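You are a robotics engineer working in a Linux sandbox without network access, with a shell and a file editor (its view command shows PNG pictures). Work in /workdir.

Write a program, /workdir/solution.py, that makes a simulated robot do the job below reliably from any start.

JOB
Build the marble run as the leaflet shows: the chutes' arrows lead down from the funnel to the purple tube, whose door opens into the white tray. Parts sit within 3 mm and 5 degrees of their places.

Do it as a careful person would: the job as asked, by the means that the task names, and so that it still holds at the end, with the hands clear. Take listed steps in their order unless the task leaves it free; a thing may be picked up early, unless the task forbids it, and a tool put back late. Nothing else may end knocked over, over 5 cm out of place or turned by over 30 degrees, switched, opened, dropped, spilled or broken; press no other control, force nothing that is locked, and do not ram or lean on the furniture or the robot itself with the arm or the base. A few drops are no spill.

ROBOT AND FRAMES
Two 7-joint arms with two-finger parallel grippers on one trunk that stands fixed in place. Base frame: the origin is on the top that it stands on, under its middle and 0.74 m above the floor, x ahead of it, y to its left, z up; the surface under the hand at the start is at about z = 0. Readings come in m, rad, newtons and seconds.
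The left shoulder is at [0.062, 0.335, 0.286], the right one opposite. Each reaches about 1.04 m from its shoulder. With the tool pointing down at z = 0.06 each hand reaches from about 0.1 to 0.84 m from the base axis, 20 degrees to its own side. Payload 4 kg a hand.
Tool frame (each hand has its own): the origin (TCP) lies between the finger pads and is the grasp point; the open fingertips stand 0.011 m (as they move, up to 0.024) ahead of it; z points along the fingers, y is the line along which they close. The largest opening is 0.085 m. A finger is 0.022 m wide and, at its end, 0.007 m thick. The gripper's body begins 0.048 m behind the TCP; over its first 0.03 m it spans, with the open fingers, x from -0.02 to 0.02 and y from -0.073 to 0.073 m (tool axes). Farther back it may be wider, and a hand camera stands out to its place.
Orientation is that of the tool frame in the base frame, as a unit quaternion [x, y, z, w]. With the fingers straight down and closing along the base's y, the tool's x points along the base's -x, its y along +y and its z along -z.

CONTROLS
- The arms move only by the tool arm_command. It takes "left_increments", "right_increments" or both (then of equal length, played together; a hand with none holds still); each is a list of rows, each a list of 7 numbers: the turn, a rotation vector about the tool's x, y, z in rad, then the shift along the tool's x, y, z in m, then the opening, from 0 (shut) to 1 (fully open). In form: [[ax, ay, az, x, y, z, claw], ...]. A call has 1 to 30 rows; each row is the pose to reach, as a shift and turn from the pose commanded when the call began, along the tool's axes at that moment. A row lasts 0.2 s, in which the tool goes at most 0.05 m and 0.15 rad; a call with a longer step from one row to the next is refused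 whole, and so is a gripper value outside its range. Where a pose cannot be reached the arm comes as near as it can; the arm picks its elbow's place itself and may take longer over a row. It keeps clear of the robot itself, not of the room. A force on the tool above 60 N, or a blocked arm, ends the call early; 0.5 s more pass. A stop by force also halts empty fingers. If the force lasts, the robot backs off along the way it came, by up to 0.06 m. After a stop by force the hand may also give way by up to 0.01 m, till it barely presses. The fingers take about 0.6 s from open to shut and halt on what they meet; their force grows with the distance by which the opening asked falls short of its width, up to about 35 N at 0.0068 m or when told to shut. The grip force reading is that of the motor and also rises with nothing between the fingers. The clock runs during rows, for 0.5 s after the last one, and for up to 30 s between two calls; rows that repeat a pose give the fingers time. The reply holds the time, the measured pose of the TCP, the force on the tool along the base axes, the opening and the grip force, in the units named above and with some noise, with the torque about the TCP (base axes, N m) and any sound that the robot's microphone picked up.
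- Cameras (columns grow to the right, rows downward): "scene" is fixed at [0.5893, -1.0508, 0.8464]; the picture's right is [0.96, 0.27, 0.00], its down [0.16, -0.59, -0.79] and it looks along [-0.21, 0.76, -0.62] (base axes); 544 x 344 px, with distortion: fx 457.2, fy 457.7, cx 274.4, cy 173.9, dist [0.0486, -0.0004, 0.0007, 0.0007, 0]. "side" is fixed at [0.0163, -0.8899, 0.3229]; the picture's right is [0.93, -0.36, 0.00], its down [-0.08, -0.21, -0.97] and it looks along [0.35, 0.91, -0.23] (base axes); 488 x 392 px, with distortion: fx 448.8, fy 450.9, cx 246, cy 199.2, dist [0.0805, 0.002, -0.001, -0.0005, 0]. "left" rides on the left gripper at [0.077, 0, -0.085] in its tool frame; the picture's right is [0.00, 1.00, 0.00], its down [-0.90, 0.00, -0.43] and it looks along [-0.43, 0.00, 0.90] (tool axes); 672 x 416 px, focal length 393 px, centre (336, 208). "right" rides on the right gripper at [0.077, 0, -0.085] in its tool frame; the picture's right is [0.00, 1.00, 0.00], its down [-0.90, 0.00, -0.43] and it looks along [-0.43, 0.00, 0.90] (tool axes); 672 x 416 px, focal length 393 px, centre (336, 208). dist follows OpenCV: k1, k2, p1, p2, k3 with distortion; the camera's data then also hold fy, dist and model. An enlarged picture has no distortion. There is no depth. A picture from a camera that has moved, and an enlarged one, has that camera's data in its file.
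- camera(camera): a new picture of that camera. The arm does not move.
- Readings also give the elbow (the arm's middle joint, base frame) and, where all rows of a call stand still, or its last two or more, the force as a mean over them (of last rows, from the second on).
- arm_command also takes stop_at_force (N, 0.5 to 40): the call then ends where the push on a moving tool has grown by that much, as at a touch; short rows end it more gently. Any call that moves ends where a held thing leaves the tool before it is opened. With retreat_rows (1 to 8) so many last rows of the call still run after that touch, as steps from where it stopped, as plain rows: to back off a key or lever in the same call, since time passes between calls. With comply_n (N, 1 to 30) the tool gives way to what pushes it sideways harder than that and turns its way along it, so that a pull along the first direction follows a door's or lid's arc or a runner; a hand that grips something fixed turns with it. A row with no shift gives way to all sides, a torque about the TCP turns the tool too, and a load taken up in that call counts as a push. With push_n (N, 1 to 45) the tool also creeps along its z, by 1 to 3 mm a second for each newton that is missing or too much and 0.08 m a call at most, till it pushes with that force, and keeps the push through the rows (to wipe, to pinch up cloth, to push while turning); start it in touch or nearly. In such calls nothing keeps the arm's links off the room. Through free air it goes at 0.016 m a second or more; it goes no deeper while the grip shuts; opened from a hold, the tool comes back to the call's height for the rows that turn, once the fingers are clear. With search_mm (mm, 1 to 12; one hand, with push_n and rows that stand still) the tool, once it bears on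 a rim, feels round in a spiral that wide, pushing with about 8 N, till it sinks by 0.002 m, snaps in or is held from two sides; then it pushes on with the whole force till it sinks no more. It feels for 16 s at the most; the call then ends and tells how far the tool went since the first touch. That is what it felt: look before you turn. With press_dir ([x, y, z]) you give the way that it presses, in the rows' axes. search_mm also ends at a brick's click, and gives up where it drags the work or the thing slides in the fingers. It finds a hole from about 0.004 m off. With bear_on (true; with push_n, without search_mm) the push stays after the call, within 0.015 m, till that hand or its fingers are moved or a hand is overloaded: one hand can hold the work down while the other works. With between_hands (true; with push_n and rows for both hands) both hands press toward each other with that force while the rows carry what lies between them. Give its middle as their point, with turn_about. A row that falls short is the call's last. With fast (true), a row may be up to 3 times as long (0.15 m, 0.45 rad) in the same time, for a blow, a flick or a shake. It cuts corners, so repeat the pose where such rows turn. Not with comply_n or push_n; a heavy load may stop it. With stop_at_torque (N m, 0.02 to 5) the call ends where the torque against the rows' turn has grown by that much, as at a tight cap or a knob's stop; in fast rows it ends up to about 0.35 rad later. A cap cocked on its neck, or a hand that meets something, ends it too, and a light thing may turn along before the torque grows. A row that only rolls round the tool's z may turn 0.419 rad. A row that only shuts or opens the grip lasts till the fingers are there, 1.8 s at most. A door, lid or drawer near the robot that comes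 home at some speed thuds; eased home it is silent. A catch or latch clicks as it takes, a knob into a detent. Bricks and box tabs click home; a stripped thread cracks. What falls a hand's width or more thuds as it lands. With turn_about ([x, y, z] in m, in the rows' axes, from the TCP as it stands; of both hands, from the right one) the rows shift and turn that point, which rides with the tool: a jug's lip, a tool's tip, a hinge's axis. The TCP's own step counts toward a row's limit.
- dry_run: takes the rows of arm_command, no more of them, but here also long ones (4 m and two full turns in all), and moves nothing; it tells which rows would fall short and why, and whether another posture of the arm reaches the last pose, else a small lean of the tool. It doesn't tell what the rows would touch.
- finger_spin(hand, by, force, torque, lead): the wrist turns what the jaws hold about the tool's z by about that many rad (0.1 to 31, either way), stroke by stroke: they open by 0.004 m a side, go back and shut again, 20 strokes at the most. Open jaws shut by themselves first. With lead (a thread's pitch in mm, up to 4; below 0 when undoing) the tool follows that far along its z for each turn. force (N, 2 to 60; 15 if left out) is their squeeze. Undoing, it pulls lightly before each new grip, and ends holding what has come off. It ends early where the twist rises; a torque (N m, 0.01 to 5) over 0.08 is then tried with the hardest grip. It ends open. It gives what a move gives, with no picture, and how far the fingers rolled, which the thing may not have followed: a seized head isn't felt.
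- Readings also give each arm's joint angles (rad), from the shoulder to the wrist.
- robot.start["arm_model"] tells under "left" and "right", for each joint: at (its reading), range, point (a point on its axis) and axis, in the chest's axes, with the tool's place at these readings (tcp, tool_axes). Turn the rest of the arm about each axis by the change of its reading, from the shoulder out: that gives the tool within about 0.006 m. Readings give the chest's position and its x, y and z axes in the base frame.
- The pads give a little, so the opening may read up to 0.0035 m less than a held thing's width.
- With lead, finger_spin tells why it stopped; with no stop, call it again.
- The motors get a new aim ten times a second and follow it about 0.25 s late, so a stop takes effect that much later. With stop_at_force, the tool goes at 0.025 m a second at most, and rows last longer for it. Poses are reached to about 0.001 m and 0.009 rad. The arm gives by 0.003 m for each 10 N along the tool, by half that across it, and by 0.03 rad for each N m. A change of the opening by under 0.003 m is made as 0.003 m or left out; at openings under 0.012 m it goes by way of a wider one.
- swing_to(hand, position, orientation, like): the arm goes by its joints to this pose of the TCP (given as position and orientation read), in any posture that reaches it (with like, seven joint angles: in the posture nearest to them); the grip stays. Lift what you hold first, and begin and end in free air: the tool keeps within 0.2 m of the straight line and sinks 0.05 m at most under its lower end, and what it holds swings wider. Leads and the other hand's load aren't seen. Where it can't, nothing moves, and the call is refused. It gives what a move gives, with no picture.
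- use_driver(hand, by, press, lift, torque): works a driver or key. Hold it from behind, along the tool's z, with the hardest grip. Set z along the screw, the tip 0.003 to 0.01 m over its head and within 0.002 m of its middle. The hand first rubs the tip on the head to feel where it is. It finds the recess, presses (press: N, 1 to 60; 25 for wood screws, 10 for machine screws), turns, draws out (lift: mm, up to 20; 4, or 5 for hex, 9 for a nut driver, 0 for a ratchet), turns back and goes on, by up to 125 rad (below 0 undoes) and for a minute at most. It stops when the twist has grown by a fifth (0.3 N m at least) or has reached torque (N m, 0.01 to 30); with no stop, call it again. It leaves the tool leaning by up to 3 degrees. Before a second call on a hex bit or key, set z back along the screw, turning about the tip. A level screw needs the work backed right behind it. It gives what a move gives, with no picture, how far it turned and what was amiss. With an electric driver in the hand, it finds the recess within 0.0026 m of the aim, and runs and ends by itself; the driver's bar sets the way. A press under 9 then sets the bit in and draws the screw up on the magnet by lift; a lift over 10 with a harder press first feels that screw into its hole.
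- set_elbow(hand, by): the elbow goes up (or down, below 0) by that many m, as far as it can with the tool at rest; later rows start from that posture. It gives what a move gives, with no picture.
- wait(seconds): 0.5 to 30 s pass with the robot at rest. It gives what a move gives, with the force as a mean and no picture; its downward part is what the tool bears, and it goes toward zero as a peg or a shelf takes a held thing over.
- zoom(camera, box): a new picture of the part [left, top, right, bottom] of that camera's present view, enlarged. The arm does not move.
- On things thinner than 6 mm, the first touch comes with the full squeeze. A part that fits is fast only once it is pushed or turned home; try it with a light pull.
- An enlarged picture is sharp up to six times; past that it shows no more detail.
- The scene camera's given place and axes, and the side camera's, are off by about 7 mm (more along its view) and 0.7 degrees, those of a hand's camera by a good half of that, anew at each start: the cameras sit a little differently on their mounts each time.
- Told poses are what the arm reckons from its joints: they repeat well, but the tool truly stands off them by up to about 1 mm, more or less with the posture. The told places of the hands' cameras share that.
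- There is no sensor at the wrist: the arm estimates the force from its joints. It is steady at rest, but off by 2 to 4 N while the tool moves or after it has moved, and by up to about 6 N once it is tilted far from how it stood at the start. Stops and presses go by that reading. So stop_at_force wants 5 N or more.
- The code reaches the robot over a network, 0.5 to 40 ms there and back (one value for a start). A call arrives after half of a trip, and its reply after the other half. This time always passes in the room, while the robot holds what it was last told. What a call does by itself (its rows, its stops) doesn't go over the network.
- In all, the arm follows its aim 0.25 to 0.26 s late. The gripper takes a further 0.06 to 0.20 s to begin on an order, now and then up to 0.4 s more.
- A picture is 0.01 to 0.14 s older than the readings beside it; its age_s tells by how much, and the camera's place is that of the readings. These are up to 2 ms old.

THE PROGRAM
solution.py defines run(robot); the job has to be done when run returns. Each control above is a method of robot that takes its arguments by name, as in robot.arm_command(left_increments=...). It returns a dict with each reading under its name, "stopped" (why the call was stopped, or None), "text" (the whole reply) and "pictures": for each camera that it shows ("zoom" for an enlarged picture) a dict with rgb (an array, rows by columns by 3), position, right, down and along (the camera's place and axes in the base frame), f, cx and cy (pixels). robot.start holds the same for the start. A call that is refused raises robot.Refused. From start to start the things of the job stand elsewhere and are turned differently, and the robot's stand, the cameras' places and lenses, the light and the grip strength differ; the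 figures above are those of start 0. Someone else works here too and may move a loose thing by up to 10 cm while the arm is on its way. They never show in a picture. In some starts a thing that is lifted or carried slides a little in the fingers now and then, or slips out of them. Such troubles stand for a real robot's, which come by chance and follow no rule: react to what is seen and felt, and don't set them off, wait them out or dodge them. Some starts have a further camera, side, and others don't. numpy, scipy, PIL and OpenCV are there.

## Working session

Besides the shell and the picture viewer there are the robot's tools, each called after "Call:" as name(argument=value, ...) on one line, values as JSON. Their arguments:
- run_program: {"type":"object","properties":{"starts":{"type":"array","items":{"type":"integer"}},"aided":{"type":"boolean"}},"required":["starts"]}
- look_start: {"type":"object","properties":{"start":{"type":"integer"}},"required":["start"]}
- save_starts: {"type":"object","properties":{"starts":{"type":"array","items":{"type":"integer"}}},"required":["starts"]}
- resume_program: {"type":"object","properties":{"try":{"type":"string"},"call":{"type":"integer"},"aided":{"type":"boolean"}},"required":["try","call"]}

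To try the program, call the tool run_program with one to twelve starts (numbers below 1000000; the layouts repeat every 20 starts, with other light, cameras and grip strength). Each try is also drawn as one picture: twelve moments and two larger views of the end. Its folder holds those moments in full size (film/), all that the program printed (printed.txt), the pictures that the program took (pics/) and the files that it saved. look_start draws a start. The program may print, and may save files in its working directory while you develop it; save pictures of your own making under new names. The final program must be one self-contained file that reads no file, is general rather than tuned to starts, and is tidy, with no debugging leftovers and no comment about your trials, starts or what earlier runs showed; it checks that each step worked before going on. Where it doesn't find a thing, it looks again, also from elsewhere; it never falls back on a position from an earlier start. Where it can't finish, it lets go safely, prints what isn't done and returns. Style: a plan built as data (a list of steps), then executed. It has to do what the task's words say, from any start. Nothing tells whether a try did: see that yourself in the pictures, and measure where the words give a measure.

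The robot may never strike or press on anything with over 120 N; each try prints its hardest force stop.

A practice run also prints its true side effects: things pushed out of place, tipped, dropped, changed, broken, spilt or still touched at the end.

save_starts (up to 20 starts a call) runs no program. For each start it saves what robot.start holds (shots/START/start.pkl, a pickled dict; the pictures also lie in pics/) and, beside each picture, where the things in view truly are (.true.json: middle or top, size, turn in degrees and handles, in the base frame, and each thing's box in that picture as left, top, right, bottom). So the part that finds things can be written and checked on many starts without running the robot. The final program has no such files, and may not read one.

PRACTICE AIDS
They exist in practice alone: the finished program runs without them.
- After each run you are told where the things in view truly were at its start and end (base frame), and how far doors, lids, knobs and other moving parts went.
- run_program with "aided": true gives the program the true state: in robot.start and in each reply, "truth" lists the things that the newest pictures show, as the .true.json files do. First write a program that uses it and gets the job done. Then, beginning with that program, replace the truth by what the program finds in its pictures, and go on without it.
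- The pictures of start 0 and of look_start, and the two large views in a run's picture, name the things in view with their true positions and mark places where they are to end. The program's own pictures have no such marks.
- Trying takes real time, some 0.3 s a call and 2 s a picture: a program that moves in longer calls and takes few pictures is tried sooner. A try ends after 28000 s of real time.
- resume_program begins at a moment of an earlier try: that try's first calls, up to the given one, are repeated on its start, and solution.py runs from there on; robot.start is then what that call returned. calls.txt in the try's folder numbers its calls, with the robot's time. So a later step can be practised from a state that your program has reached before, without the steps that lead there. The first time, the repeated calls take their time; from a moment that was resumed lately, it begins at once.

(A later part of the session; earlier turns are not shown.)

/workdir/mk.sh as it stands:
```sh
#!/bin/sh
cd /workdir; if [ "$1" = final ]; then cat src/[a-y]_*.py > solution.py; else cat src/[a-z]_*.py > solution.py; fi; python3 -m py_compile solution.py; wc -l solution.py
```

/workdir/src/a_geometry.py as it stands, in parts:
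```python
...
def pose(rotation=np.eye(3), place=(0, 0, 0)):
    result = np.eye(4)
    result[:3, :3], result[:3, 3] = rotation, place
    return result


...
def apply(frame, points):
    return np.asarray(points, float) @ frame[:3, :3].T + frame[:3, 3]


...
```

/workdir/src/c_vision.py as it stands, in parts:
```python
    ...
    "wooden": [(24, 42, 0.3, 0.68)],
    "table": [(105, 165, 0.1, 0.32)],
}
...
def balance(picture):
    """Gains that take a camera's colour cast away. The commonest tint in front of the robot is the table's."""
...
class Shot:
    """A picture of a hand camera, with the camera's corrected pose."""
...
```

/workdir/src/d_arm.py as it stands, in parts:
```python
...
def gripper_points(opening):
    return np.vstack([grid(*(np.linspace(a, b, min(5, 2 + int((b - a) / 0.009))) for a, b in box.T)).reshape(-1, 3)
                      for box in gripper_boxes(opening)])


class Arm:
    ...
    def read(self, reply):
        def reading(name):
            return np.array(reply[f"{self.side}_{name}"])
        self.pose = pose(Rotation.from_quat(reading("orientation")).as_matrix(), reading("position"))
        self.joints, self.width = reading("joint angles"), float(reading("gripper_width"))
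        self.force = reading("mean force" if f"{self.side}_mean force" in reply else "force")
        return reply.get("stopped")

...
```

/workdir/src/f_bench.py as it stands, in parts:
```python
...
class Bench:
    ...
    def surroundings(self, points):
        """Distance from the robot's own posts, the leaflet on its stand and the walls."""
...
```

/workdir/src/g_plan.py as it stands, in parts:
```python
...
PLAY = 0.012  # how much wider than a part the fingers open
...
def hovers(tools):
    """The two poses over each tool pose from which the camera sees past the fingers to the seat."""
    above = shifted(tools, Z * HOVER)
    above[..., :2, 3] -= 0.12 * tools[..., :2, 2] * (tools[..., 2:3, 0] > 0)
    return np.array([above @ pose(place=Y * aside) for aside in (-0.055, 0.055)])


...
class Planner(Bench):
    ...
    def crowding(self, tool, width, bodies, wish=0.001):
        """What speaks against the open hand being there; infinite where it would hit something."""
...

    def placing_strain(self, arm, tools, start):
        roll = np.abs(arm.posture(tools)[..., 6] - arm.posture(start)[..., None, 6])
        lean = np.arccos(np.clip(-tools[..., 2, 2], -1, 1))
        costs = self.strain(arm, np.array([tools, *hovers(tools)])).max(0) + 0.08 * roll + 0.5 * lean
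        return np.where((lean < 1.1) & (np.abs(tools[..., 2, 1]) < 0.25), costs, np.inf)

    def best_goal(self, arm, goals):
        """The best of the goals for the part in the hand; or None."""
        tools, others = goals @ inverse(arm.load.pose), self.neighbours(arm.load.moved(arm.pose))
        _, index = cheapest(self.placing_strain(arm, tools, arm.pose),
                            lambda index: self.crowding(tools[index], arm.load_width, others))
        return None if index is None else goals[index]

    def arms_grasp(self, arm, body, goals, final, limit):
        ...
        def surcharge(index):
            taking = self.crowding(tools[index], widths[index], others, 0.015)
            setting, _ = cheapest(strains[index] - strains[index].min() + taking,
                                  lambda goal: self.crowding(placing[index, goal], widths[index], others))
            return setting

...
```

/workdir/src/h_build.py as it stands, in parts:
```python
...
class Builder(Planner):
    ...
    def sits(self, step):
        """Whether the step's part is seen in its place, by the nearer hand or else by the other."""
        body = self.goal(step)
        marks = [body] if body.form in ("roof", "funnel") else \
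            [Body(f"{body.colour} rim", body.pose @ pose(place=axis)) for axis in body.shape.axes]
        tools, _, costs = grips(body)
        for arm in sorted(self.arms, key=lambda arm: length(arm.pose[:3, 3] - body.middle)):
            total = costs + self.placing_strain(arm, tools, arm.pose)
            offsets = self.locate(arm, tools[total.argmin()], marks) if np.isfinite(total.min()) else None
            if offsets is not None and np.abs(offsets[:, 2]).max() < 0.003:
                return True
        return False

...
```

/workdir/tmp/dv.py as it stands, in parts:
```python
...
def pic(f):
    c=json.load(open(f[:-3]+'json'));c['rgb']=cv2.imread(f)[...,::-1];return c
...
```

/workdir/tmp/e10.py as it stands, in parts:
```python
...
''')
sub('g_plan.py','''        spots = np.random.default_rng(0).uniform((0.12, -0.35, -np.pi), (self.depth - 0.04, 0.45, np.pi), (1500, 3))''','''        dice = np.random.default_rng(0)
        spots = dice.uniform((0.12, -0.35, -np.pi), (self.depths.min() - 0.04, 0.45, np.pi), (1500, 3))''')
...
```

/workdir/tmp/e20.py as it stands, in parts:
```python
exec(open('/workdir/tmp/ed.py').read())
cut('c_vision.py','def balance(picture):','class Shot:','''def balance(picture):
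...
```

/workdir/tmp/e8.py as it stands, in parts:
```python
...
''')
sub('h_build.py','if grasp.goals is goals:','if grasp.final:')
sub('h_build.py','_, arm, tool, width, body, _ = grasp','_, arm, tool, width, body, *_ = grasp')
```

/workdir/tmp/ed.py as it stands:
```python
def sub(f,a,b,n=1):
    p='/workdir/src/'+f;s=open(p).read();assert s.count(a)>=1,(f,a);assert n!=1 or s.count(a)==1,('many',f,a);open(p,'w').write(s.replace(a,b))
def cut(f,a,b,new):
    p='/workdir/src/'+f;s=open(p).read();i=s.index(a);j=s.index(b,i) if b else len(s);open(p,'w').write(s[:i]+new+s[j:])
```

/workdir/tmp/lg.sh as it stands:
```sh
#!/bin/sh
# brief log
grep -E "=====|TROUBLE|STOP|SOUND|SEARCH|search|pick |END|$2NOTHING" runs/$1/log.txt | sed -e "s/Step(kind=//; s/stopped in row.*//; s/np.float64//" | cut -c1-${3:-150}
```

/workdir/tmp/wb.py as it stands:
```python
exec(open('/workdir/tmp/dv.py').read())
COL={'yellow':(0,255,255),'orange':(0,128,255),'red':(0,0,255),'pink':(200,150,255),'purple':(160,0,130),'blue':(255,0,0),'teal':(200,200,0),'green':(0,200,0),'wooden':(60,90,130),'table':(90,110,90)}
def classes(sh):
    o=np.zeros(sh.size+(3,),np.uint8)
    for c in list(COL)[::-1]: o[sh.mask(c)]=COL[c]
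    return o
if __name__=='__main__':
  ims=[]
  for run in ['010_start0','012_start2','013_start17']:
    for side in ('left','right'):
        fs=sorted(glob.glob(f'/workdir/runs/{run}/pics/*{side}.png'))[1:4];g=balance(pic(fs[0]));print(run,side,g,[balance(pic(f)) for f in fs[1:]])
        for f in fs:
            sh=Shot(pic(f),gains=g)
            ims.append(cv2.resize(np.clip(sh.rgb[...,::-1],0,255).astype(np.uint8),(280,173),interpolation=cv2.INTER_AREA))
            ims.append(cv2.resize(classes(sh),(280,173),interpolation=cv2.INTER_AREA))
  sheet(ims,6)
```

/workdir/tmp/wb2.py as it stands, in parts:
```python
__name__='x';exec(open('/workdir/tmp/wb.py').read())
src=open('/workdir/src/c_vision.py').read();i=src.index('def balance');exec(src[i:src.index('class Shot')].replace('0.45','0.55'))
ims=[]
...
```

```bash
cd /workdir && cat > tmp/e21.py <<'E'
exec(open('/workdir/tmp/ed.py').read())
sub('g_plan.py','''    above[..., :2, 3] -= 0.12 * tools[..., :2, 2] * (tools[..., 2:3, 0] > 0)
    return np.array([above @ pose(place=Y * aside) for aside in (-0.055, 0.055)])''','''    above[..., :2, 3] -= tools[..., :2, 2] * np.where(tools[..., 2:3, 0] > 0, 0.12, 0.05)
    return np.array([above @ pose(place=Y * aside) for aside in (-0.068, 0.068)])''')
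sub('g_plan.py','''    def placing_strain(self''','''    def placing_crowding(self, tool, width, bodies):
        gap = min(self.surroundings(apply(view, gripper_points(width + PLAY))).min() for view in hovers(tool))
        return self.crowding(tool, width, bodies) if gap > 0.008 else np.inf

    def placing_strain(self''')
sub('g_plan.py','lambda index: self.crowding(tools[index], arm.load_width, others))','lambda index: self.placing_crowding(tools[index], arm.load_width, others))')
sub('g_plan.py','lambda goal: self.crowding(placing[index, goal], widths[index], others))','lambda goal: self.placing_crowding(placing[index, goal], widths[index], others))')
sub('h_build.py','''            total = costs + self.placing_strain(arm, tools, arm.pose)
''','''            arm.claw = 0.2
            total = costs + self.placing_strain(arm, tools, arm.pose)
''')
E
python3 tmp/e21.py; cat tmp/plan.py tmp/fl.py; cat > tmp/sh.py <<'E'
__name__='x';exec(open('/workdir/tmp/wb.py').read())
for f,boxes in [('runs/013_start17/pics/008_left.png',[(200,80,340,100)]),('shots/66/pics/000_right.png',[(360,195,400,215)]),('shots/65/pics/000_right.png',[(210,205,235,225)])]:
    p=pic('/workdir/'+f);sh=Shot(p,gains=balance(p))
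    for l,t,r,b in boxes:
        m=~classes(sh)[t:b,l:r].any(2);print(f,m.mean(),np.percentile(sh.hsv[t:b,l:r][m],[10,50,90],axis=0).T)
E
python3 tmp/sh.py
```

```text
from dv import *
from multiprocessing import Pool
def setup(s):
    class R: start=pickle.load(open(f'shots/{s}/start.pkl','rb'))
    b=Builder(R);T=tbodies(s);b.base=[x for x in T if x.form=='base'][0]
    J=[t for t in truth(s) if t['name']=='jupiter ball'];J=J[0]['centre'] if J else (.421,-.275 if s in(5,17) else -.375)
    b.room={b.arms[0]:J[1]+1,b.arms[1]:.73};Lf=[t['centre'] for t in truth(s) if t['name']=='marble run leaflet'] or [{3:(.66,.1),4:(.56,.05),5:(.59,.22),10:(.664,.181),13:(.652,.055),17:(.645,.118)}[s]];b.depths=np.where(abs(ACROSS-Lf[0][1])<.23,Lf[0][0]-.1,.66)
    b.doubt=lambda p:1.0*((p[...,0]>np.interp(p[...,1],ACROSS,b.depths)+.3*p[...,2])|(p[...,1]<J[1]+.06)|(p[...,1]>J[1]+1))
    for a in b.arms: a.pose=b.parking(a);a.joints=a.posture(a.pose)
    for x in T:
        if x.form!='base': b.sightings[x.kind].append(Sighting(x,1,True,1))
    return b
def done(b,st): b.done.append(st);b.tower_top=SOCKET_TOP + LEVEL * (st.level + 1)
def show(g): return '%s%d/%.1f'%(g.arm.side[0].upper(),round(np.degrees(np.arcsin(g.tool[2,0]))),g.cost)
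def chain(b,body,goals):
    o=''
    for _ in range(5):
        g=b.route(body,goals);b.forget(body)
        if g is None: return o+'**FAIL**'
        o+=show(g)
        if g.goals is goals: return o
        a=g.arm;p=a.pose;a.pose=g.tool;a.load=body.moved(inverse(g.tool));a.load_width=g.width
        q=b.best_goal(a,g.goals);o+='>%d(%.2f,%.2f)'%(round(np.degrees(np.arcsin((q@inverse(a.load.pose))[2,0]))),*q[:2,3]);body=Body(body.kind,q);a.pose=p;a.load=None
def one(s):
    b=setup(s);out=[];t=time.time()
    for st in PLAN:
        goals=b.goal_poses(st);body,arm,yaw=b.choose(st.kind,goals)
        try: b.lookout(arm,body.middle,yaw);e=''
        except Trouble: e='NOLOOK'
        out.append(st.kind[0]+chain(b,body,goals)+e);done(b,st)
    return '%d %.0fs '%(s,time.time()-t)+' '.join(out)
if __name__=='__main__':
    for l in Pool(2).map(one,[int(a) for a in sys.argv[1:]] or range(20)): print(l)
from plan import *
import dv
def one(s,setup=setup,steps=PLAN):
    b=setup(s);out=[];tag=['']
    def move(arm,*T,**k):
        T=np.array([arm.pose,*T]);o=b.other(arm);P=gripper_points(arm.width)
        if arm.load: P=np.vstack([P,apply(arm.load.pose,arm.load.shape.corners)])
        sw=np.array([apply(t,P) for t in T]);lw=arm.leeway(T).min()
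        g=b.surroundings(sw).min()
        oh=length(sw[::2,::9,None]-apply(o.pose,gripper_points(WIDEST))[::9]).min()
        if lw<.02 or g<.015 or oh<.05:
            J=arm.posture(T);j=np.minimum(J-JOINT_LOW,JOINT_HIGH-J).min(0).argmin()+1
            out.append('\n   %s %s lw %.2f(q%d) gap %.3f other %.2f'%(tag[0],arm.side,lw,j,g,oh))
        arm.pose=T[-1];arm.joints=arm.posture(arm.pose)
    Arm.move=move;Arm.raise_elbow=lambda a:None
    for st in steps:
        goals=b.goal_poses(st)
        for _ in range(5):
            body,a,yaw=b.choose(st.kind,goals);a,v=b.lookout(a,body.middle,yaw);tag[0]=st.kind+' look';a.width=.05;b.travel(a,v)
            g=b.route(body,goals);b.forget(body)
            if g is None: out.append('**FAIL**');break
            a=g.arm;tag[0]=st.kind+' approach';b.approach(g);a.pose=g.tool;a.load=body.moved(inverse(g.tool));a.load_width=a.width=g.width;a.move(shifted(g.tool,Z*.06))
            q=b.best_goal(a,g.goals);t=q@inverse(a.load.pose);tag[0]=st.kind+' carry'
            if g.cost>2.6 or not g.final: out.append(st.kind[0]+show(g)+('' if g.final else '>%d'%round(np.degrees(np.arcsin(t[2,0])))))
            if g.final:
                h=sorted(hovers(t),key=lambda v:length((v-a.pose)[:3,3]));b.travel(a,h[0]);a.move(h[1]);a.load=None;break
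            b.travel(a,shifted(t,Z*.055));a.load=None;b.sightings[st.kind].insert(0,Sighting(Body(st.kind,q),1,True,1))
        done(b,st)
    return '%d '%s+' '.join(out)
if __name__=='__main__':
    for l in Pool(2).map(one,[int(a) for a in sys.argv[1:]] or range(20)): print(l)
runs/013_start17/pics/008_left.png 0.49464285714285716 [[ 77.76  95.06 102.24]
 [  0.21   0.23   0.28]
 [ 35.7   51.94  59.9 ]]
shots/66/pics/000_right.png 0.72875 [[ 97.64 101.43 103.97]
 [  0.19   0.21   0.23]
 [ 67.62  72.25  78.38]]
shots/65/pics/000_right.png 0.764 [[ 95.79 102.74 104.61]
 [  0.22   0.22   0.24]
 [ 55.18  69.89  74.98]]
```

```bash
cd /workdir && python3 - <<'E'
exec(open('/workdir/tmp/ed.py').read())
sub('c_vision.py','"table": [(105, 165, 0.1, 0.32)],','"table": [(105, 165, 0.1, 0.32), (80, 105, 0.17, 0.32)],')
E
time python3 tmp/fl.py 2>&1 | tail -70
```

```text
0 
1 
2 
3 
4 
5 tR-45/4.3
6 bL-24/2.4>-24
7 
8 
9 
   blue chute approach right lw 0.61(q4) gap 0.012 other 0.13 
   blue chute approach right lw 0.81(q4) gap 0.012 other 0.20 
   blue chute carry right lw 0.74(q4) gap 0.012 other 0.14
10 
11 
12 
   blue chute approach left lw 0.09(q4) gap 0.014 other 0.58 
   blue chute carry left lw 0.13(q4) gap 0.014 other 0.30
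13 
14 
   yellow tube approach left lw 0.08(q4) gap 0.010 other 0.17
15 bL-24/2.7>-24
16 
17 bL-45/2.7
18 
19 
real	0m32.844s
user	0m55.041s
sys	0m2.915s
```

```bash
cd /workdir && ./mk.sh
```

```text
1695 solution.py
```

Call:
run_program(starts=[17,65,66,89])

```text
start 17: the program ran to its end; ended at 662 s after 416 calls; force stops 0; side effects: none; picture: runs/018_start17/film.png
truly, at the start (base frame, m): marble run base middle [0.358, 0.13, 0.015], turned -90.0 degrees; purple exit tube middle [0.447, -0.003, 0.022], turned -134.0 degrees; yellow tube middle [0.236, -0.02, 0.022], turned 42.0 degrees; yellow tube middle [0.116, -0.036, 0.022], turned 110.0 degrees; yellow tube middle [0.359, -0.137, 0.022], turned 3.0 degrees; yellow tube middle [0.131, 0.115, 0.022], turned 16.0 degrees; yellow tube middle [0.36, -0.019, 0.022], turned 116.0 degrees; green chute middle [0.393, 0.307, 0.022], turned -96.0 degrees; blue chute middle [0.192, 0.301, 0.022], turned -89.0 degrees; orange chute middle [0.496, 0.342, 0.022], turned 96.0 degrees; red chute middle [0.285, 0.348, 0.022], turned 76.0 degrees; teal funnel middle [0.278, -0.178, 0.019], turned 70.0 degrees; pink turret roof middle [0.384, -0.081, 0.019], turned 75.0 degrees; pink turret roof middle [0.509, -0.011, 0.019], turned -12.0 degrees; blue marble middle [0.608, -0.13, 0.017], turned 90.0 degrees; green marble middle [0.608, -0.16, 0.017], turned 90.0 degrees
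truly, at the end (base frame, m): marble run base middle [0.356, 0.128, 0.015], turned -90.0 degrees; purple exit tube middle [0.331, 0.128, 0.04], turned -174.0 degrees; yellow tube middle [0.426, 0.073, 0.04], turned 73.0 degrees; yellow tube middle [0.426, 0.183, 0.148], turned 170.0 degrees; yellow tube middle [0.426, 0.073, 0.076], turned 3.0 degrees; yellow tube middle [0.331, 0.128, 0.112], turned 1.0 degrees; yellow tube middle [0.426, 0.183, 0.04], turned 151.0 degrees; green chute middle [0.378, 0.155, 0.076], turned -150.0 degrees; blue chute middle [0.426, 0.128, 0.112], turned 90.0 degrees; orange chute middle [0.379, 0.1, 0.148], turned -30.0 degrees; red chute middle [0.379, 0.156, 0.184], turned -150.0 degrees; teal funnel middle [0.426, 0.184, 0.217], turned 137.0 degrees; pink turret roof middle [0.426, 0.072, 0.181], turned 90.0 degrees; pink turret roof middle [0.331, 0.128, 0.217], turned -27.0 degrees; venus ball middle [0.423, -0.387, 0.038], turned 110.0 degrees; jupiter ball middle [0.421, -0.325, 0.052], turned -170.0 degrees
Trying again, as the left arm stopped on its way: stopped in row 6 (left hand): the held thing left the tool; the commanded pose is now the measured one.
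Trying again, as the left arm stopped on its way: stopped in row 7 (left hand): the held thing left the tool; the commanded pose is now the measured one.
The marble run is built.

start 65: the program ran to its end; ended at 627 s after 387 calls; force stops 0; side effects: none; picture: runs/018_start65/film.png
truly, at the start (base frame, m): marble run base middle [0.286, 0.147, 0.015], turned -92.0 degrees; purple exit tube middle [0.251, -0.162, 0.022], turned 22.0 degrees; yellow tube middle [0.211, 0.292, 0.022], turned -44.0 degrees; yellow tube middle [0.117, 0.009, 0.022], turned 76.0 degrees; yellow tube middle [0.309, 0.019, 0.022], turned -175.0 degrees; yellow tube middle [0.204, -0.086, 0.022], turned 38.0 degrees; yellow tube middle [0.47, -0.198, 0.022], turned -107.0 degrees; green chute middle [0.312, 0.387, 0.022], turned -102.0 degrees; blue chute middle [0.168, 0.41, 0.022], turned -105.0 degrees; orange chute middle [0.393, 0.36, 0.022], turned 100.0 degrees; red chute middle [0.094, 0.133, 0.022], turned -89.0 degrees; teal funnel middle [0.095, -0.22, 0.019], turned -144.0 degrees; pink turret roof middle [0.377, -0.058, 0.019], turned 148.0 degrees; pink turret roof middle [0.247, -0.012, 0.019], turned -148.0 degrees; marble run leaflet middle [0.594, 0.198, 0.133], turned -87.0 degrees; blue marble middle [0.558, -0.13, 0.017], turned 90.0 degrees
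truly, at the end (base frame, m): marble run base middle [0.286, 0.147, 0.015], turned -93.0 degrees; yellow tube middle [0.261, 0.148, 0.112], turned -48.0 degrees; yellow tube middle [0.359, 0.198, 0.148], turned 132.0 degrees; yellow tube middle [0.353, 0.088, 0.04], turned 167.0 degrees; yellow tube middle [0.359, 0.198, 0.04], turned 80.0 degrees; yellow tube middle [0.353, 0.088, 0.076], turned -64.0 degrees; green chute middle [0.31, 0.173, 0.076], turned -153.0 degrees; blue chute middle [0.356, 0.143, 0.112], turned 87.0 degrees; orange chute middle [0.307, 0.118, 0.148], turned -33.0 degrees; red chute middle [0.31, 0.173, 0.184], turned -153.0 degrees; teal funnel middle [0.359, 0.197, 0.217], turned -152.0 degrees; pink turret roof middle [0.261, 0.148, 0.217], turned -93.0 degrees; solar system leaflet middle [0.607, -0.58, 0.133], turned -90.0 degrees; venus ball middle [0.373, -0.387, 0.038], turned 110.0 degrees; jupiter ball middle [0.371, -0.325, 0.052], turned -170.0 degrees; moon ball middle [0.298, -0.387, 0.04], turned 70.0 degrees
The marble run is built.

start 66: the program ran to its end; ended at 601 s after 388 calls; force stops 0; side effects: none; picture: runs/018_start66/film.png
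truly, at the start (base frame, m): marble run base middle [0.26, 0.2, 0.015], turned 93.0 degrees; purple exit tube middle [0.537, -0.092, 0.022], turned 168.0 degrees; yellow tube middle [0.356, 0.057, 0.022], turned -149.0 degrees; yellow tube middle [0.286, -0.027, 0.022], turned -170.0 degrees; yellow tube middle [0.447, 0.011, 0.022], turned -43.0 degrees; yellow tube middle [0.091, -0.056, 0.022], turned 117.0 degrees; yellow tube middle [0.5, 0.09, 0.022], turned 180.0 degrees; green chute middle [0.399, 0.382, 0.022], turned -90.0 degrees; blue chute middle [0.136, 0.472, 0.022], turned 148.0 degrees; orange chute middle [0.494, 0.361, 0.022], turned 77.0 degrees; red chute middle [0.285, 0.389, 0.022], turned 77.0 degrees; teal funnel middle [0.264, -0.125, 0.019], turned -1.0 degrees; pink turret roof middle [0.183, 0.022, 0.019], turned 124.0 degrees; pink turret roof middle [0.386, -0.111, 0.019], turned 152.0 degrees; jupiter ball middle [0.421, -0.275, 0.052], turned -170.0 degrees; blue marble middle [0.608, -0.08, 0.017], turned 90.0 degrees
truly, at the end (base frame, m): marble run base middle [0.259, 0.2, 0.015], turned 93.0 degrees; purple exit tube middle [0.284, 0.201, 0.04], turned 3.0 degrees; yellow tube middle [0.192, 0.141, 0.04], turned -130.0 degrees; yellow tube middle [0.186, 0.251, 0.04], turned -167.0 degrees; yellow tube middle [0.186, 0.251, 0.076], turned -10.0 degrees; yellow tube middle [0.191, 0.141, 0.148], turned 120.0 degrees; yellow tube middle [0.284, 0.201, 0.112], turned -177.0 degrees; green chute middle [0.238, 0.171, 0.076], turned 33.0 degrees; blue chute middle [0.189, 0.196, 0.112], turned -87.0 degrees; orange chute middle [0.235, 0.226, 0.148], turned 153.0 degrees; red chute middle [0.237, 0.171, 0.184], turned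 33.0 degrees; teal funnel middle [0.191, 0.141, 0.217], turned 17.0 degrees; pink turret roof middle [0.186, 0.25, 0.181], turned 111.0 degrees; pink turret roof middle [0.284, 0.201, 0.217], turned 140.0 degrees; sun ball middle [0.35, -0.721, 0.063], turned 30.0 degrees; saturn ball middle [0.423, -0.723, 0.048], turned 150.0 degrees
Trying again, as the fingers did not close on the blue chute as they should.
The marble run is built.

start 89: the program ran to its end; ended at 566 s after 377 calls; force stops 0; side effects: none; picture: runs/018_start89/film.png
truly, at the start (base frame, m): marble run base middle [0.391, -0.003, 0.015], turned 137.0 degrees; purple exit tube middle [0.236, -0.189, 0.022], turned -88.0 degrees; yellow tube middle [0.133, 0.047, 0.022], turned 43.0 degrees; yellow tube middle [0.294, -0.274, 0.022], turned 6.0 degrees; yellow tube middle [0.202, 0.0, 0.022], turned -2.0 degrees; yellow tube middle [0.529, -0.24, 0.022], turned -32.0 degrees; yellow tube middle [0.425, -0.334, 0.022], turned -22.0 degrees; green chute middle [0.394, 0.232, 0.022], turned -97.0 degrees; blue chute middle [0.188, 0.282, 0.022], turned 41.0 degrees; orange chute middle [0.515, 0.224, 0.022], turned 88.0 degrees; red chute middle [0.311, 0.225, 0.022], turned 90.0 degrees; teal funnel middle [0.334, -0.345, 0.019], turned 82.0 degrees; pink turret roof middle [0.391, -0.21, 0.019], turned -72.0 degrees; pink turret roof middle [0.206, -0.272, 0.019], turned 130.0 degrees; jupiter ball middle [0.421, -0.425, 0.052], turned -170.0 degrees; venus ball middle [0.423, -0.487, 0.038], turned 110.0 degrees
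truly, at the end (base frame, m): marble run base middle [0.391, -0.002, 0.015], turned 137.0 degrees; purple exit tube middle [0.408, 0.016, 0.04], turned 47.0 degrees; yellow tube middle [0.408, 0.016, 0.112], turned 15.0 degrees; yellow tube middle [0.303, -0.016, 0.04], turned 22.0 degrees; yellow tube middle [0.383, -0.091, 0.04], turned 15.0 degrees; yellow tube middle [0.303, -0.016, 0.076], turned 16.0 degrees; yellow tube middle [0.383, -0.09, 0.148], turned 10.0 degrees; green chute middle [0.396, -0.037, 0.076], turned 77.0 degrees; blue chute middle [0.343, -0.053, 0.112], turned -43.0 degrees; orange chute middle [0.356, 0.001, 0.148], turned -163.0 degrees; red chute middle [0.396, -0.037, 0.184], turned 76.0 degrees; teal funnel middle [0.383, -0.091, 0.217], turned 96.0 degrees; pink turret roof middle [0.303, -0.015, 0.181], turned -40.0 degrees; pink turret roof middle [0.409, 0.016, 0.217], turned 162.0 degrees; jupiter ball middle [0.421, -0.425, 0.052], turned -170.0 degrees; venus ball middle [0.423, -0.487, 0.038], turned 110.0 degrees
The marble run is built.
```

```bash
cd /workdir; sed -n 1,45p runs/018_start17/log.txt | cut -c1-170; tmp/lg.sh 018_start17 "RECOVER|PUT|SLID|found|" | tail -48
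```

```text
[17 31]     fit wooden base d(tool) [-2.12  3.7  -2.5 ] r [ 0.31  0.   -1.01] sup 0.43
[17 31]     fit wooden base d(tool) [ 0.64  0.9  -3.43] r [-0.14  0.01 -1.41] sup 0.37
[17 31]     fit wooden base d(tool) [-16.01  -9.22  -3.51] r [ 0.04 -0.    0.39] sup 0.34
[17 31]     fit wooden base d(tool) [-2.    3.51 -1.44] r [ 0.38  0.   -1.22] sup 0.99
[17 31]     fit wooden base d(tool) [ 1.76  3.7  -3.36] r [ 0.27 -0.   -1.42] sup 0.98
[17 31]     fit wooden base d(tool) [-2.25 -9.05 -3.24] r [ 0.17 -0.   -0.56] sup 0.96
[17 31] BASE True wooden base [351.7 120.5  13. ] yaw -89.3 lean 0.0
[34 61] cal right [ 2.29 -6.47  2.  ] [-1.67  0.76  0.38] wooden base [357.7 129.3  13. ] yaw -90.1 lean 0.0 [np.float64(0.6700000000000013), np.float64(0.73)]
[50 90] cal left [-3.43 -3.78  1.86] [  3.47 -10.04  11.01] wooden base [358.7 129.8  13. ] yaw -89.9 lean 0.0 [np.float64(0.6700000000000013), np.float64(0.73)]
[50 90]    purple tube [447.2  -4.1  22. ] yaw -133.1 lean 0.0 0.79 True
[50 90]    yellow tube [233.9 -20.   22. ] yaw 0.0 lean 0.0 0.91 True
[50 90]    yellow tube [ 359.3 -138.6   22. ] yaw 0.0 lean 0.0 0.88 True
[50 90]    yellow tube [359.1 -19.8  22. ] yaw 0.0 lean 0.0 0.88 True
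[50 90]    yellow tube [113.6 -35.6  22. ] yaw 0.0 lean 0.0 0.90 True
[50 90]    yellow tube [129.  115.4  22. ] yaw 0.0 lean 0.0 0.88 True
[50 90]    green chute [392.9 306.2  22. ] yaw -95.7 lean 0.0 0.90 True
[50 90]    blue chute [192.2 300.   22. ] yaw -89.3 lean 0.0 0.83 True
[50 90]    orange chute [496.3 341.3  22. ] yaw 96.3 lean 0.0 0.86 True
[50 90]    pink roof [507.2 -10.7  19. ] yaw 0.0 lean 0.0 0.97 True
[50 90]    pink roof [382.9 -81.5  19. ] yaw 0.0 lean 0.0 0.92 True
[50 90]    red chute [284.7 347.7  22. ] yaw 76.0 lean 0.0 0.82 True
[50 90]    teal funnel [ 276.5 -178.9   19. ] yaw 0.0 lean 0.0 0.85 True
[50 90] ===== Step(kind='purple tube', level=0, columns=('tray',))
[52 109] inspect left purple tube [447.2  -4.1  22. ] yaw -133.1 lean 0.0 -> ('purple tube [446.8  -2.9  22. ] yaw -136.5 lean 0.0', [0.84])
[54 111]     fit purple tube d(tool) [0.15 0.39 0.  ] r [ 0.  0. -0.] sup 0.87
[54 111] pick left cost 0.35 yaw 29 tilt 0
[57 117] picked w 0.0355
[59 119]     fit purple tube d(tool) [ 1.16  0.51 -0.03] r [-0.01  0.8  -1.81] sup 0.90
[59 119]     fit purple tube d(tool) [ 1.02  0.52 -0.03] r [ 0.    0.42 -1.76] sup 0.89
[59 119]   load [ 1.59 -0.58 38.87] [-0.31  0.04] 
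[59 119]     fit wooden socket d(tool) [ 0.11  0.02 -0.  ] r [-0. -0. -0.] sup 0.76
[61 122]     fit purple tube d(tool) [-1.   -0.01  2.74] r [0.04 1.38 4.29] sup 0.75
[61 122]     fit purple tube d(tool) [-0.02 -0.03 -0.02] r [-0.   -0.01 -0.1 ] sup 0.90
[61 122]   load [ 1.57 -0.61 38.85] [-0.3   0.04] 
[61 122]     fit wooden socket d(tool) [ 0.22 -0.11  0.  ] r [ 0.  0. -0.] sup 0.76
[61 122]   seat [ 0.1   0.01 -0.17]
[63 124]     fit purple tube d(tool) [-0.01 -0.02  0.27] r [-0.03  0.48 -0.19] sup 0.80
[63 124]     fit purple tube d(tool) [0.1  0.02 0.06] r [-0.    0.26 -0.01] sup 0.90
[63 124]   load [ 1.67 -0.59 38.91] [-0.56  0.03] 
[64 125]     cmd [  0.36   0.33 -11.34] f [ 0.1  0.6 -1.3]  
[65 128]     cmd [ 0.16 -0.42  0.26] f [1.3 1.3 0.5]  stopped in row 12 (left hand): the force on the tool changed by as much as was asked; the commanded pose now lies on
[65 128]   INSERT True [ 0.16 -0.42  0.26]
[69 132]     fit purple rim d(tool) [-0.32 -0.17  0.  ] r [-0.  0. -0.] sup 0.95
[71 134]     fit purple rim d(tool) [-0.19  0.31 -0.  ] r [ 0.  0. -0.] sup 0.98
[71 134]   CHECK [ 0.   -0.07  0.51]
[119 199] pick left cost 0.82 yaw 85 tilt 0
[124 207]   load [-1.88 -0.43 30.74] [ 3.72 -0.07] SLID
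[131 220]     cmd [-0.57  0.23 -2.91] f [0.33 1.16 5.53] search 
[132 237]     cmd [-1.72 -0.8  -2.59] f [ 0.9  -0.16  7.23] search 
[138 243] ===== 'yellow tube', level=1, columns=('right',))
[142 248] pick left cost 0.20 yaw 15 tilt 0
[159 270] ===== 'blue chute', level=2, columns=('right', 'left'))
[163 279] pick left cost 3.05 yaw -89 tilt -45
[172 294]   load [19.43  0.15 32.28] [-40.82   0.04] SLID
[180 306] ===== 'yellow tube', level=2, columns=('tray',))
[187 319] pick right cost 0.13 yaw -180 tilt 0
[204 342] ===== 'orange chute', level=3, columns=('tray', 'right'))
[212 355] pick left cost 0.99 yaw 96 tilt -12
[221 369]   load [ 7.75 -0.84 38.64] [-14.09   0.16] SLID
[229 379] ===== 'yellow tube', level=3, columns=('left',))
[234 384] pick left cost 0.57 yaw 0 tilt 0
[238 392] SOUND ['heard: thud']
[238 392]     STOP left 
[238 392] TROUBLE fly the left arm stopped on its way: 
[238 392] RECOVER (1,)
[240 395] ===== 'yellow tube', level=3, columns=('left',))
[240 395] SEARCH yellow tube
[244 401]   found [('yellow tube [169.9   0.7  22. ] yaw 0.0 lean 0.0', 0.86)]
[249 407] pick left cost 0.35 yaw 0 tilt 0
[266 429] ===== 'pink roof', level=4, columns=('right',))
[270 434] pick left cost 0.13 yaw 15 tilt 0
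[287 456] ===== 'red chute', level=4, columns=('left', 'tray'))
[291 461] pick left cost 1.40 yaw 76 tilt -12
[297 475]   load [ 7.28 -1.03 47.93] [-13.32   0.03] SLID
[309 489] ===== 'pink roof', level=5, columns=('tray',))
[315 495] pick left cost 0.76 yaw -165 tilt 0
[332 517] ===== 'teal funnel', level=5, columns=('left',))
[337 523] pick left cost 0.13 yaw -165 tilt 0
[341 530] SOUND ['heard: thud']
[341 530]     STOP left 
[341 530] TROUBLE fly the left arm stopped on its way: 
[341 530] RECOVER (1,)
[343 533] ===== 'teal funnel', level=5, columns=('left',))
[343 533] SEARCH teal funnel
[346 538]   found [('teal funnel [455.5 -43.8  19. ] yaw 0.0 lean 180.0', 0.82)]
[354 560] pick right cost 2.65 yaw 90 tilt 45
[362 576]     STOP right 
[364 578] PUT teal funnel [287.7 -24.9  28.5] yaw 32.2 lean 90.0 tilt -45
[370 596] pick left cost 1.48 yaw -69 tilt -24
[380 614]     STOP left 
[382 617] PUT teal funnel [309.3 -85.3  19. ] yaw -54.9 lean 0.0 tilt 37
[386 621] pick left cost 0.14 yaw -180 tilt 0
[416 662] END real 848 cpu 65 pics 124
```

```bash
cd /workdir && tmp/lg.sh 018_start66 "RECOVER|PUT|SLID|found|picked|" | sed -n 17,40p; for r in 018_start65 018_start66 018_start89; do tail -1 runs/$r/log.txt; done
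```

```text
[160 278] picked w 0.036
[175 295] ===== 'blue chute', level=2, columns=('right', 'left'))
[180 309] pick left cost 2.93 yaw 58 tilt -24
[182 313] TROUBLE take the fingers did not close on the blue chute as they should
[182 313] RECOVER (1,)
[184 316] ===== 'blue chute', level=2, columns=('right', 'left'))
[184 316] SEARCH blue chute
[190 327]   found [('blue chute [ 77.8 533.6  22. ] yaw 148.7 lean 0.0', 0.87)]
[194 338] pick left cost 2.31 yaw 59 tilt -12
[197 344] picked w 0.036
[204 358] PUT blue chute [407.3 -31.2  22. ] yaw -0.4 lean 0.0 tilt -12
[208 363] pick left cost 1.10 yaw -0 tilt -12
[211 368] picked w 0.0259
[225 386] ===== 'yellow tube', level=2, columns=('tray',))
[229 392] pick left cost 0.37 yaw -30 tilt 0
[232 397] picked w 0.036
[246 414] ===== 'orange chute', level=3, columns=('tray', 'right'))
[250 419] pick left cost 1.01 yaw -103 tilt 0
[253 425] picked w 0.0259
[267 442] ===== 'yellow tube', level=3, columns=('left',))
[271 447] pick left cost 0.79 yaw -15 tilt -12
[274 453] picked w 0.036
[288 469] ===== 'pink roof', level=4, columns=('right',))
[293 474] pick left cost 0.98 yaw -15 tilt -12
[387 627] END real 1026 cpu 55 pics 118
[388 601] END real 759 cpu 59 pics 121
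[377 566] END real 724 cpu 47 pics 114
```

```bash
cd /workdir && awk '/=====.*green/,/=====.*yellow/' runs/018_start17/log.txt | cut -c1-260; grep -h -B3 -A4 "search" runs/018_start6[56]/log.txt runs/018_start89/log.txt | grep -E "cmd|INSERT|text" | cut -c1-220
```

```text
[114 190] ===== Step(kind='green chute', level=1, columns=('left', 'tray'))
[116 194] inspect left green chute [392.9 306.2  22. ] yaw -95.7 lean 0.0 -> ('green chute [393. 307.  22.] yaw -95.5 lean 0.0', [0.91])
[119 199]     fit green chute d(tool) [ 0.37 -0.11 -0.  ] r [-0.   0.  -0.1] sup 0.80
[119 199] pick left cost 0.82 yaw 85 tilt 0
[122 204] picked w 0.026
[124 207]     fit green chute d(tool) [-1.75 -0.76 -3.18] r [-0.01 -3.64  0.05] sup 0.64
[124 207]     fit green chute d(tool) [-2.09 -0.7  -3.66] r [-0.01 -4.13  0.01] sup 0.63
[124 207]     fit green chute d(tool) [ 0.3  -0.89  0.48] r [ 0.   -0.12  0.19] sup 0.56
[124 207]   load [-1.88 -0.43 30.74] [ 3.72 -0.07] SLID
[124 207]     fit yellow rim d(tool) [-0.72  0.36  0.01] r [-0. -0. -0.] sup 0.95
[124 207]     fit purple rim d(tool) [-1.13 -0.28  0.01] r [-0. -0. -0.] sup 0.98
[126 209]     fit green chute d(tool) [-0.56 -0.51 -0.85] r [-0.04 -0.86  0.57] sup 0.57
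[126 209]     fit green chute d(tool) [-0.61 -0.11 -0.44] r [-0.02 -0.83  0.3 ] sup 0.55
[126 209]     fit green chute d(tool) [-0.44  0.17  0.47] r [-0.01 -0.39  0.12] sup 0.62
[126 209]   load [-2.32 -0.26 31.21] [ 4.11 -0.07] 
[126 209]     fit yellow rim d(tool) [-0.73 -0.05  0.01] r [-0. -0. -0.] sup 0.72
[126 209]     fit purple rim d(tool) [-1.   -0.47  0.01] r [-0. -0. -0.] sup 0.80
[126 209]   seat [-0.49 -0.45  0.53 -0.95 -0.1   0.25]
[128 211]     fit green chute d(tool) [-0.34 -0.33  0.13] r [-0.04 -0.46  0.48] sup 0.62
[128 211]     fit green chute d(tool) [-0.19  0.05 -0.68] r [ 0.01 -0.47 -0.15] sup 0.57
[128 211]     fit green chute d(tool) [-0.29 -1.16 -0.05] r [-0.09 -0.41  1.31] sup 0.66
[128 211]   load [-2.6  -1.42 31.15] [ 4.53 -0.06] 
[129 213]     cmd [  2.02   1.12 -14.34] f [0.5 1.1 5.6]  
[130 214]     cmd [  1.58   1.08 -14.37] f [0.4 0.2 0.5]  stopped in row 3 (left hand): the force on the tool changed by as much as was asked; the commanded pose now lies on the row's line, as far along as th
[131 220]     text stopped in row 2 (left hand): it sank and bears again, or is held from two sides; the commanded pose is now the measured one
[131 220]     cmd [-0.57  0.23 -2.91] f [0.33 1.16 5.53] search stopped in row 2 (left hand): it sank and bears again, or is held from two sides; the commanded pose is now the measured one
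[132 237]     text : [[1.0, 0.0, 0.0001], [0.0, 1.0, 0.0], [-0.0001, 0.0, 1.0]]
[132 237]     cmd [-1.72 -0.8  -2.59] f [ 0.9  -0.16  7.23] search 
[132 237]   INSERT True [-1.72 -0.8  -2.59]
[136 241]     fit green rim d(tool) [-1.51 -0.51  0.02] r [0. 0. 0.] sup 0.92
[136 241]     fit green rim d(tool) [-2.14  1.97  0.01] r [0. 0. 0.] sup 1.00
[138 243]     fit green rim d(tool) [-1.45 -0.89  0.  ] r [-0.  0.  0.] sup 0.93
[138 243]     fit green rim d(tool) [-1.92  1.55 -0.01] r [-0.  0.  0.] sup 0.89
[138 243]   CHECK [-1.57 -0.08  0.37 -0.56 -2.3   0.41]
[138 243]   SITS green chute True
[138 243] ===== Step(kind='yellow tube', level=1, columns=('right',))
[114 199]     cmd [ -0.5    0.2  -11.59] f [-0.8 -2.7  1.5]  
[115 202]     cmd [-0.49 -0.28 -3.69] f [-0.6 -2.5  2.2]  stopped in row 10 (left hand): the force on the tool changed by as much as was asked; the commanded pose now lies on the row's line, as far along as t
[116 205]     text stopped in row 2 (left hand): it sank and bears again, or is held from two sides; the commanded pose is now the measured one
[116 205]     cmd [0.16 0.7  2.8 ] f [ 0.03 -0.83  8.23] search stopped in row 2 (left hand): it sank and bears again, or is held from two sides; the commanded pose is now the measured one
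[116 205]   INSERT True [0.16 0.7  2.8 ]
[367 587]     cmd [ -2.12   0.08 -11.35] f [ 1.6 -0.3  0.2]  
[368 589]     cmd [-0.88  0.01 -5.69] f [ 1.1 -1.9  1.4]  stopped in row 8 (left hand): the force on the tool changed by as much as was asked; the commanded pose now lies on the row's line, as far along as th
[369 607]     text : [[1.0, 0.0, 0.0001], [0.0, 1.0, 0.0], [-0.0001, 0.0, 1.0]]
[369 607]     cmd [0.98 1.57 2.3 ] f [ 0.54 -1.89  7.43] search 
[369 607]   INSERT True [0.98 1.57 2.3 ]
[97 178]     cmd [ -0.11  -0.93 -11.33] f [-1.  -1.  -0.4]  
[98 180]     cmd [-0.49  0.06 -5.33] f [ 0.  -2.1  0.1]  stopped in row 8 (right hand): the force on the tool changed by as much as was asked; the commanded pose now lies on the row's line, as far along as t
[99 183]     text stopped in row 2 (right hand): it sank and bears again, or is held from two sides; the commanded pose is now the measured one
[99 183]     cmd [-0.02  0.3   0.96] f [ 0.17 -4.07  5.96] search stopped in row 2 (right hand): it sank and bears again, or is held from two sides; the commanded pose is now the measured one
[99 183]   INSERT True [-0.02  0.3   0.96]
[119 206]     cmd [  2.81  -0.33 -10.17] f [1.3 0.  0.9]  
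[120 209]     cmd [ 0.67  0.25 -5.51] f [ 1.1 -1.   1.8]  stopped in row 8 (right hand): the force on the tool changed by as much as was asked; the commanded pose now lies on the row's line, as far along as t
[121 213]     text stopped in row 2 (right hand): it sank and bears again, or is held from two sides; the commanded pose is now the measured one
[121 213]     cmd [-1.27 -1.45  0.83] f [ 0.73 -3.44  7.79] search stopped in row 2 (right hand): it sank and bears again, or is held from two sides; the commanded pose is now the measured one
[121 213]   INSERT True [-1.27 -1.45  0.83]
```

```bash
cd /workdir && grep -h -E "fit (green|blue|orange|red) chute|load.*SLID" runs/018_start17/log.txt | cut -c1-130 | tail -32; python3 - <<'E'
import cv2,numpy as np
r='/workdir/runs/018_start17/pics/'
ims=[cv2.imread(r+f'{n}_zoom.png') for n in (124,126,128,172)]
print([i is None or i.shape for i in ims])
ims=[cv2.resize(np.clip(i*1.6,0,255).astype(np.uint8),(840,520)) for i in ims]
cv2.imwrite('/workdir/tmp/a.png',np.vstack([np.hstack(ims[:2]),np.hstack(ims[2:])]))
E
```

```text
[124 207]   load [-1.88 -0.43 30.74] [ 3.72 -0.07] SLID
[126 209]     fit green chute d(tool) [-0.56 -0.51 -0.85] r [-0.04 -0.86  0.57] sup 0.57
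[126 209]     fit green chute d(tool) [-0.61 -0.11 -0.44] r [-0.02 -0.83  0.3 ] sup 0.55
[126 209]     fit green chute d(tool) [-0.44  0.17  0.47] r [-0.01 -0.39  0.12] sup 0.62
[128 211]     fit green chute d(tool) [-0.34 -0.33  0.13] r [-0.04 -0.46  0.48] sup 0.62
[128 211]     fit green chute d(tool) [-0.19  0.05 -0.68] r [ 0.01 -0.47 -0.15] sup 0.57
[128 211]     fit green chute d(tool) [-0.29 -1.16 -0.05] r [-0.09 -0.41  1.31] sup 0.66
[163 279]     fit blue chute d(tool) [ 0.16 -0.23 -0.16] r [-0.05  0.   -0.05] sup 0.82
[168 290]     fit blue chute d(tool) [ 0.13 -0.62  0.89] r [-0.6  -0.16 -0.62] sup 0.79
[168 290]     fit blue chute d(tool) [ 0.23 -1.28  0.97] r [-0.11 -0.05 -0.11] sup 0.82
[170 292]     fit blue chute d(tool) [-0.4   1.   -0.16] r [-0.73 -0.32 -0.76] sup 0.90
[170 292]     fit blue chute d(tool) [ 0.21 -0.69  0.28] r [0.5  0.33 0.51] sup 0.86
[172 294]     fit blue chute d(tool) [ 0.15  1.47 -0.22] r [-1.08  0.25 -1.09] sup 0.79
[172 294]     fit blue chute d(tool) [0.35 1.42 0.06] r [-1.05  0.33 -1.05] sup 0.66
[172 294]   load [19.43  0.15 32.28] [-40.82   0.04] SLID
[212 355]     fit orange chute d(tool) [-0.15 -0.32  0.03] r [0.02 0.   0.1 ] sup 0.87
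[217 365]     fit orange chute d(tool) [ 1.36 -1.12 -0.12] r [0.02 0.32 0.09] sup 0.76
[217 365]     fit orange chute d(tool) [ 1.17 -1.18 -0.49] r [ 0.03 -0.19  0.11] sup 0.83
[219 367]     fit orange chute d(tool) [0.14 0.07 0.75] r [-0.01  0.63 -0.04] sup 0.79
[219 367]     fit orange chute d(tool) [0.   0.07 0.58] r [-0.01  0.37 -0.03] sup 0.76
[221 369]     fit orange chute d(tool) [ 1.52 -0.08  3.52] r [-0.01  1.86 -0.03] sup 0.83
[221 369]     fit orange chute d(tool) [ 0.1  -0.17  0.73] r [-0.02  0.38 -0.11] sup 0.51
[221 369]   load [ 7.75 -0.84 38.64] [-14.09   0.16] SLID
[291 461]     fit red chute d(tool) [ 0.64 -0.03 -0.14] r [-0.01 -0.   -0.06] sup 0.90
[297 475]     fit red chute d(tool) [ 0.07 -0.38  9.2 ] r [-0.09 -1.3  -0.36] sup 0.46
[297 475]     fit red chute d(tool) [ 2.78 -0.4  13.2 ] r [-0.04  1.33 -0.19] sup 0.55
[297 475]     fit red chute d(tool) [ 2.21 -1.39 -1.23] r [-0.19  0.37 -0.89] sup 0.32
[297 475]   load [ 7.28 -1.03 47.93] [-13.32   0.03] SLID
[299 477]     fit red chute d(tool) [0.8  0.2  0.58] r [0.02 0.67 0.1 ] sup 0.70
[299 477]     fit red chute d(tool) [0.8  0.15 0.47] r [0.01 0.48 0.02] sup 0.66
[301 479]     fit red chute d(tool) [ 0.18 -0.14 -0.06] r [0.01 0.14 0.04] sup 0.79
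[301 479]     fit red chute d(tool) [ 0.04 -0.09  0.16] r [0.02 0.14 0.08] sup 0.74
[(416, 672, 3), (416, 672, 3), True, True][ WARN:0@0.022] global loadsave.cpp:275 findDecoder imread_('/workdir/runs/018_start17/pics/128_zoom.png'): can't open/read file: check file path/integrity
[ WARN:0@0.022] global loadsave.cpp:275 findDecoder imread_('/workdir/runs/018_start17/pics/172_zoom.png'): can't open/read file: check file path/integrity
Traceback (most recent call last):
  File "<stdin>", line 5, in <module>
TypeError: unsupported operand type(s) for *: 'NoneType' and 'float'
```

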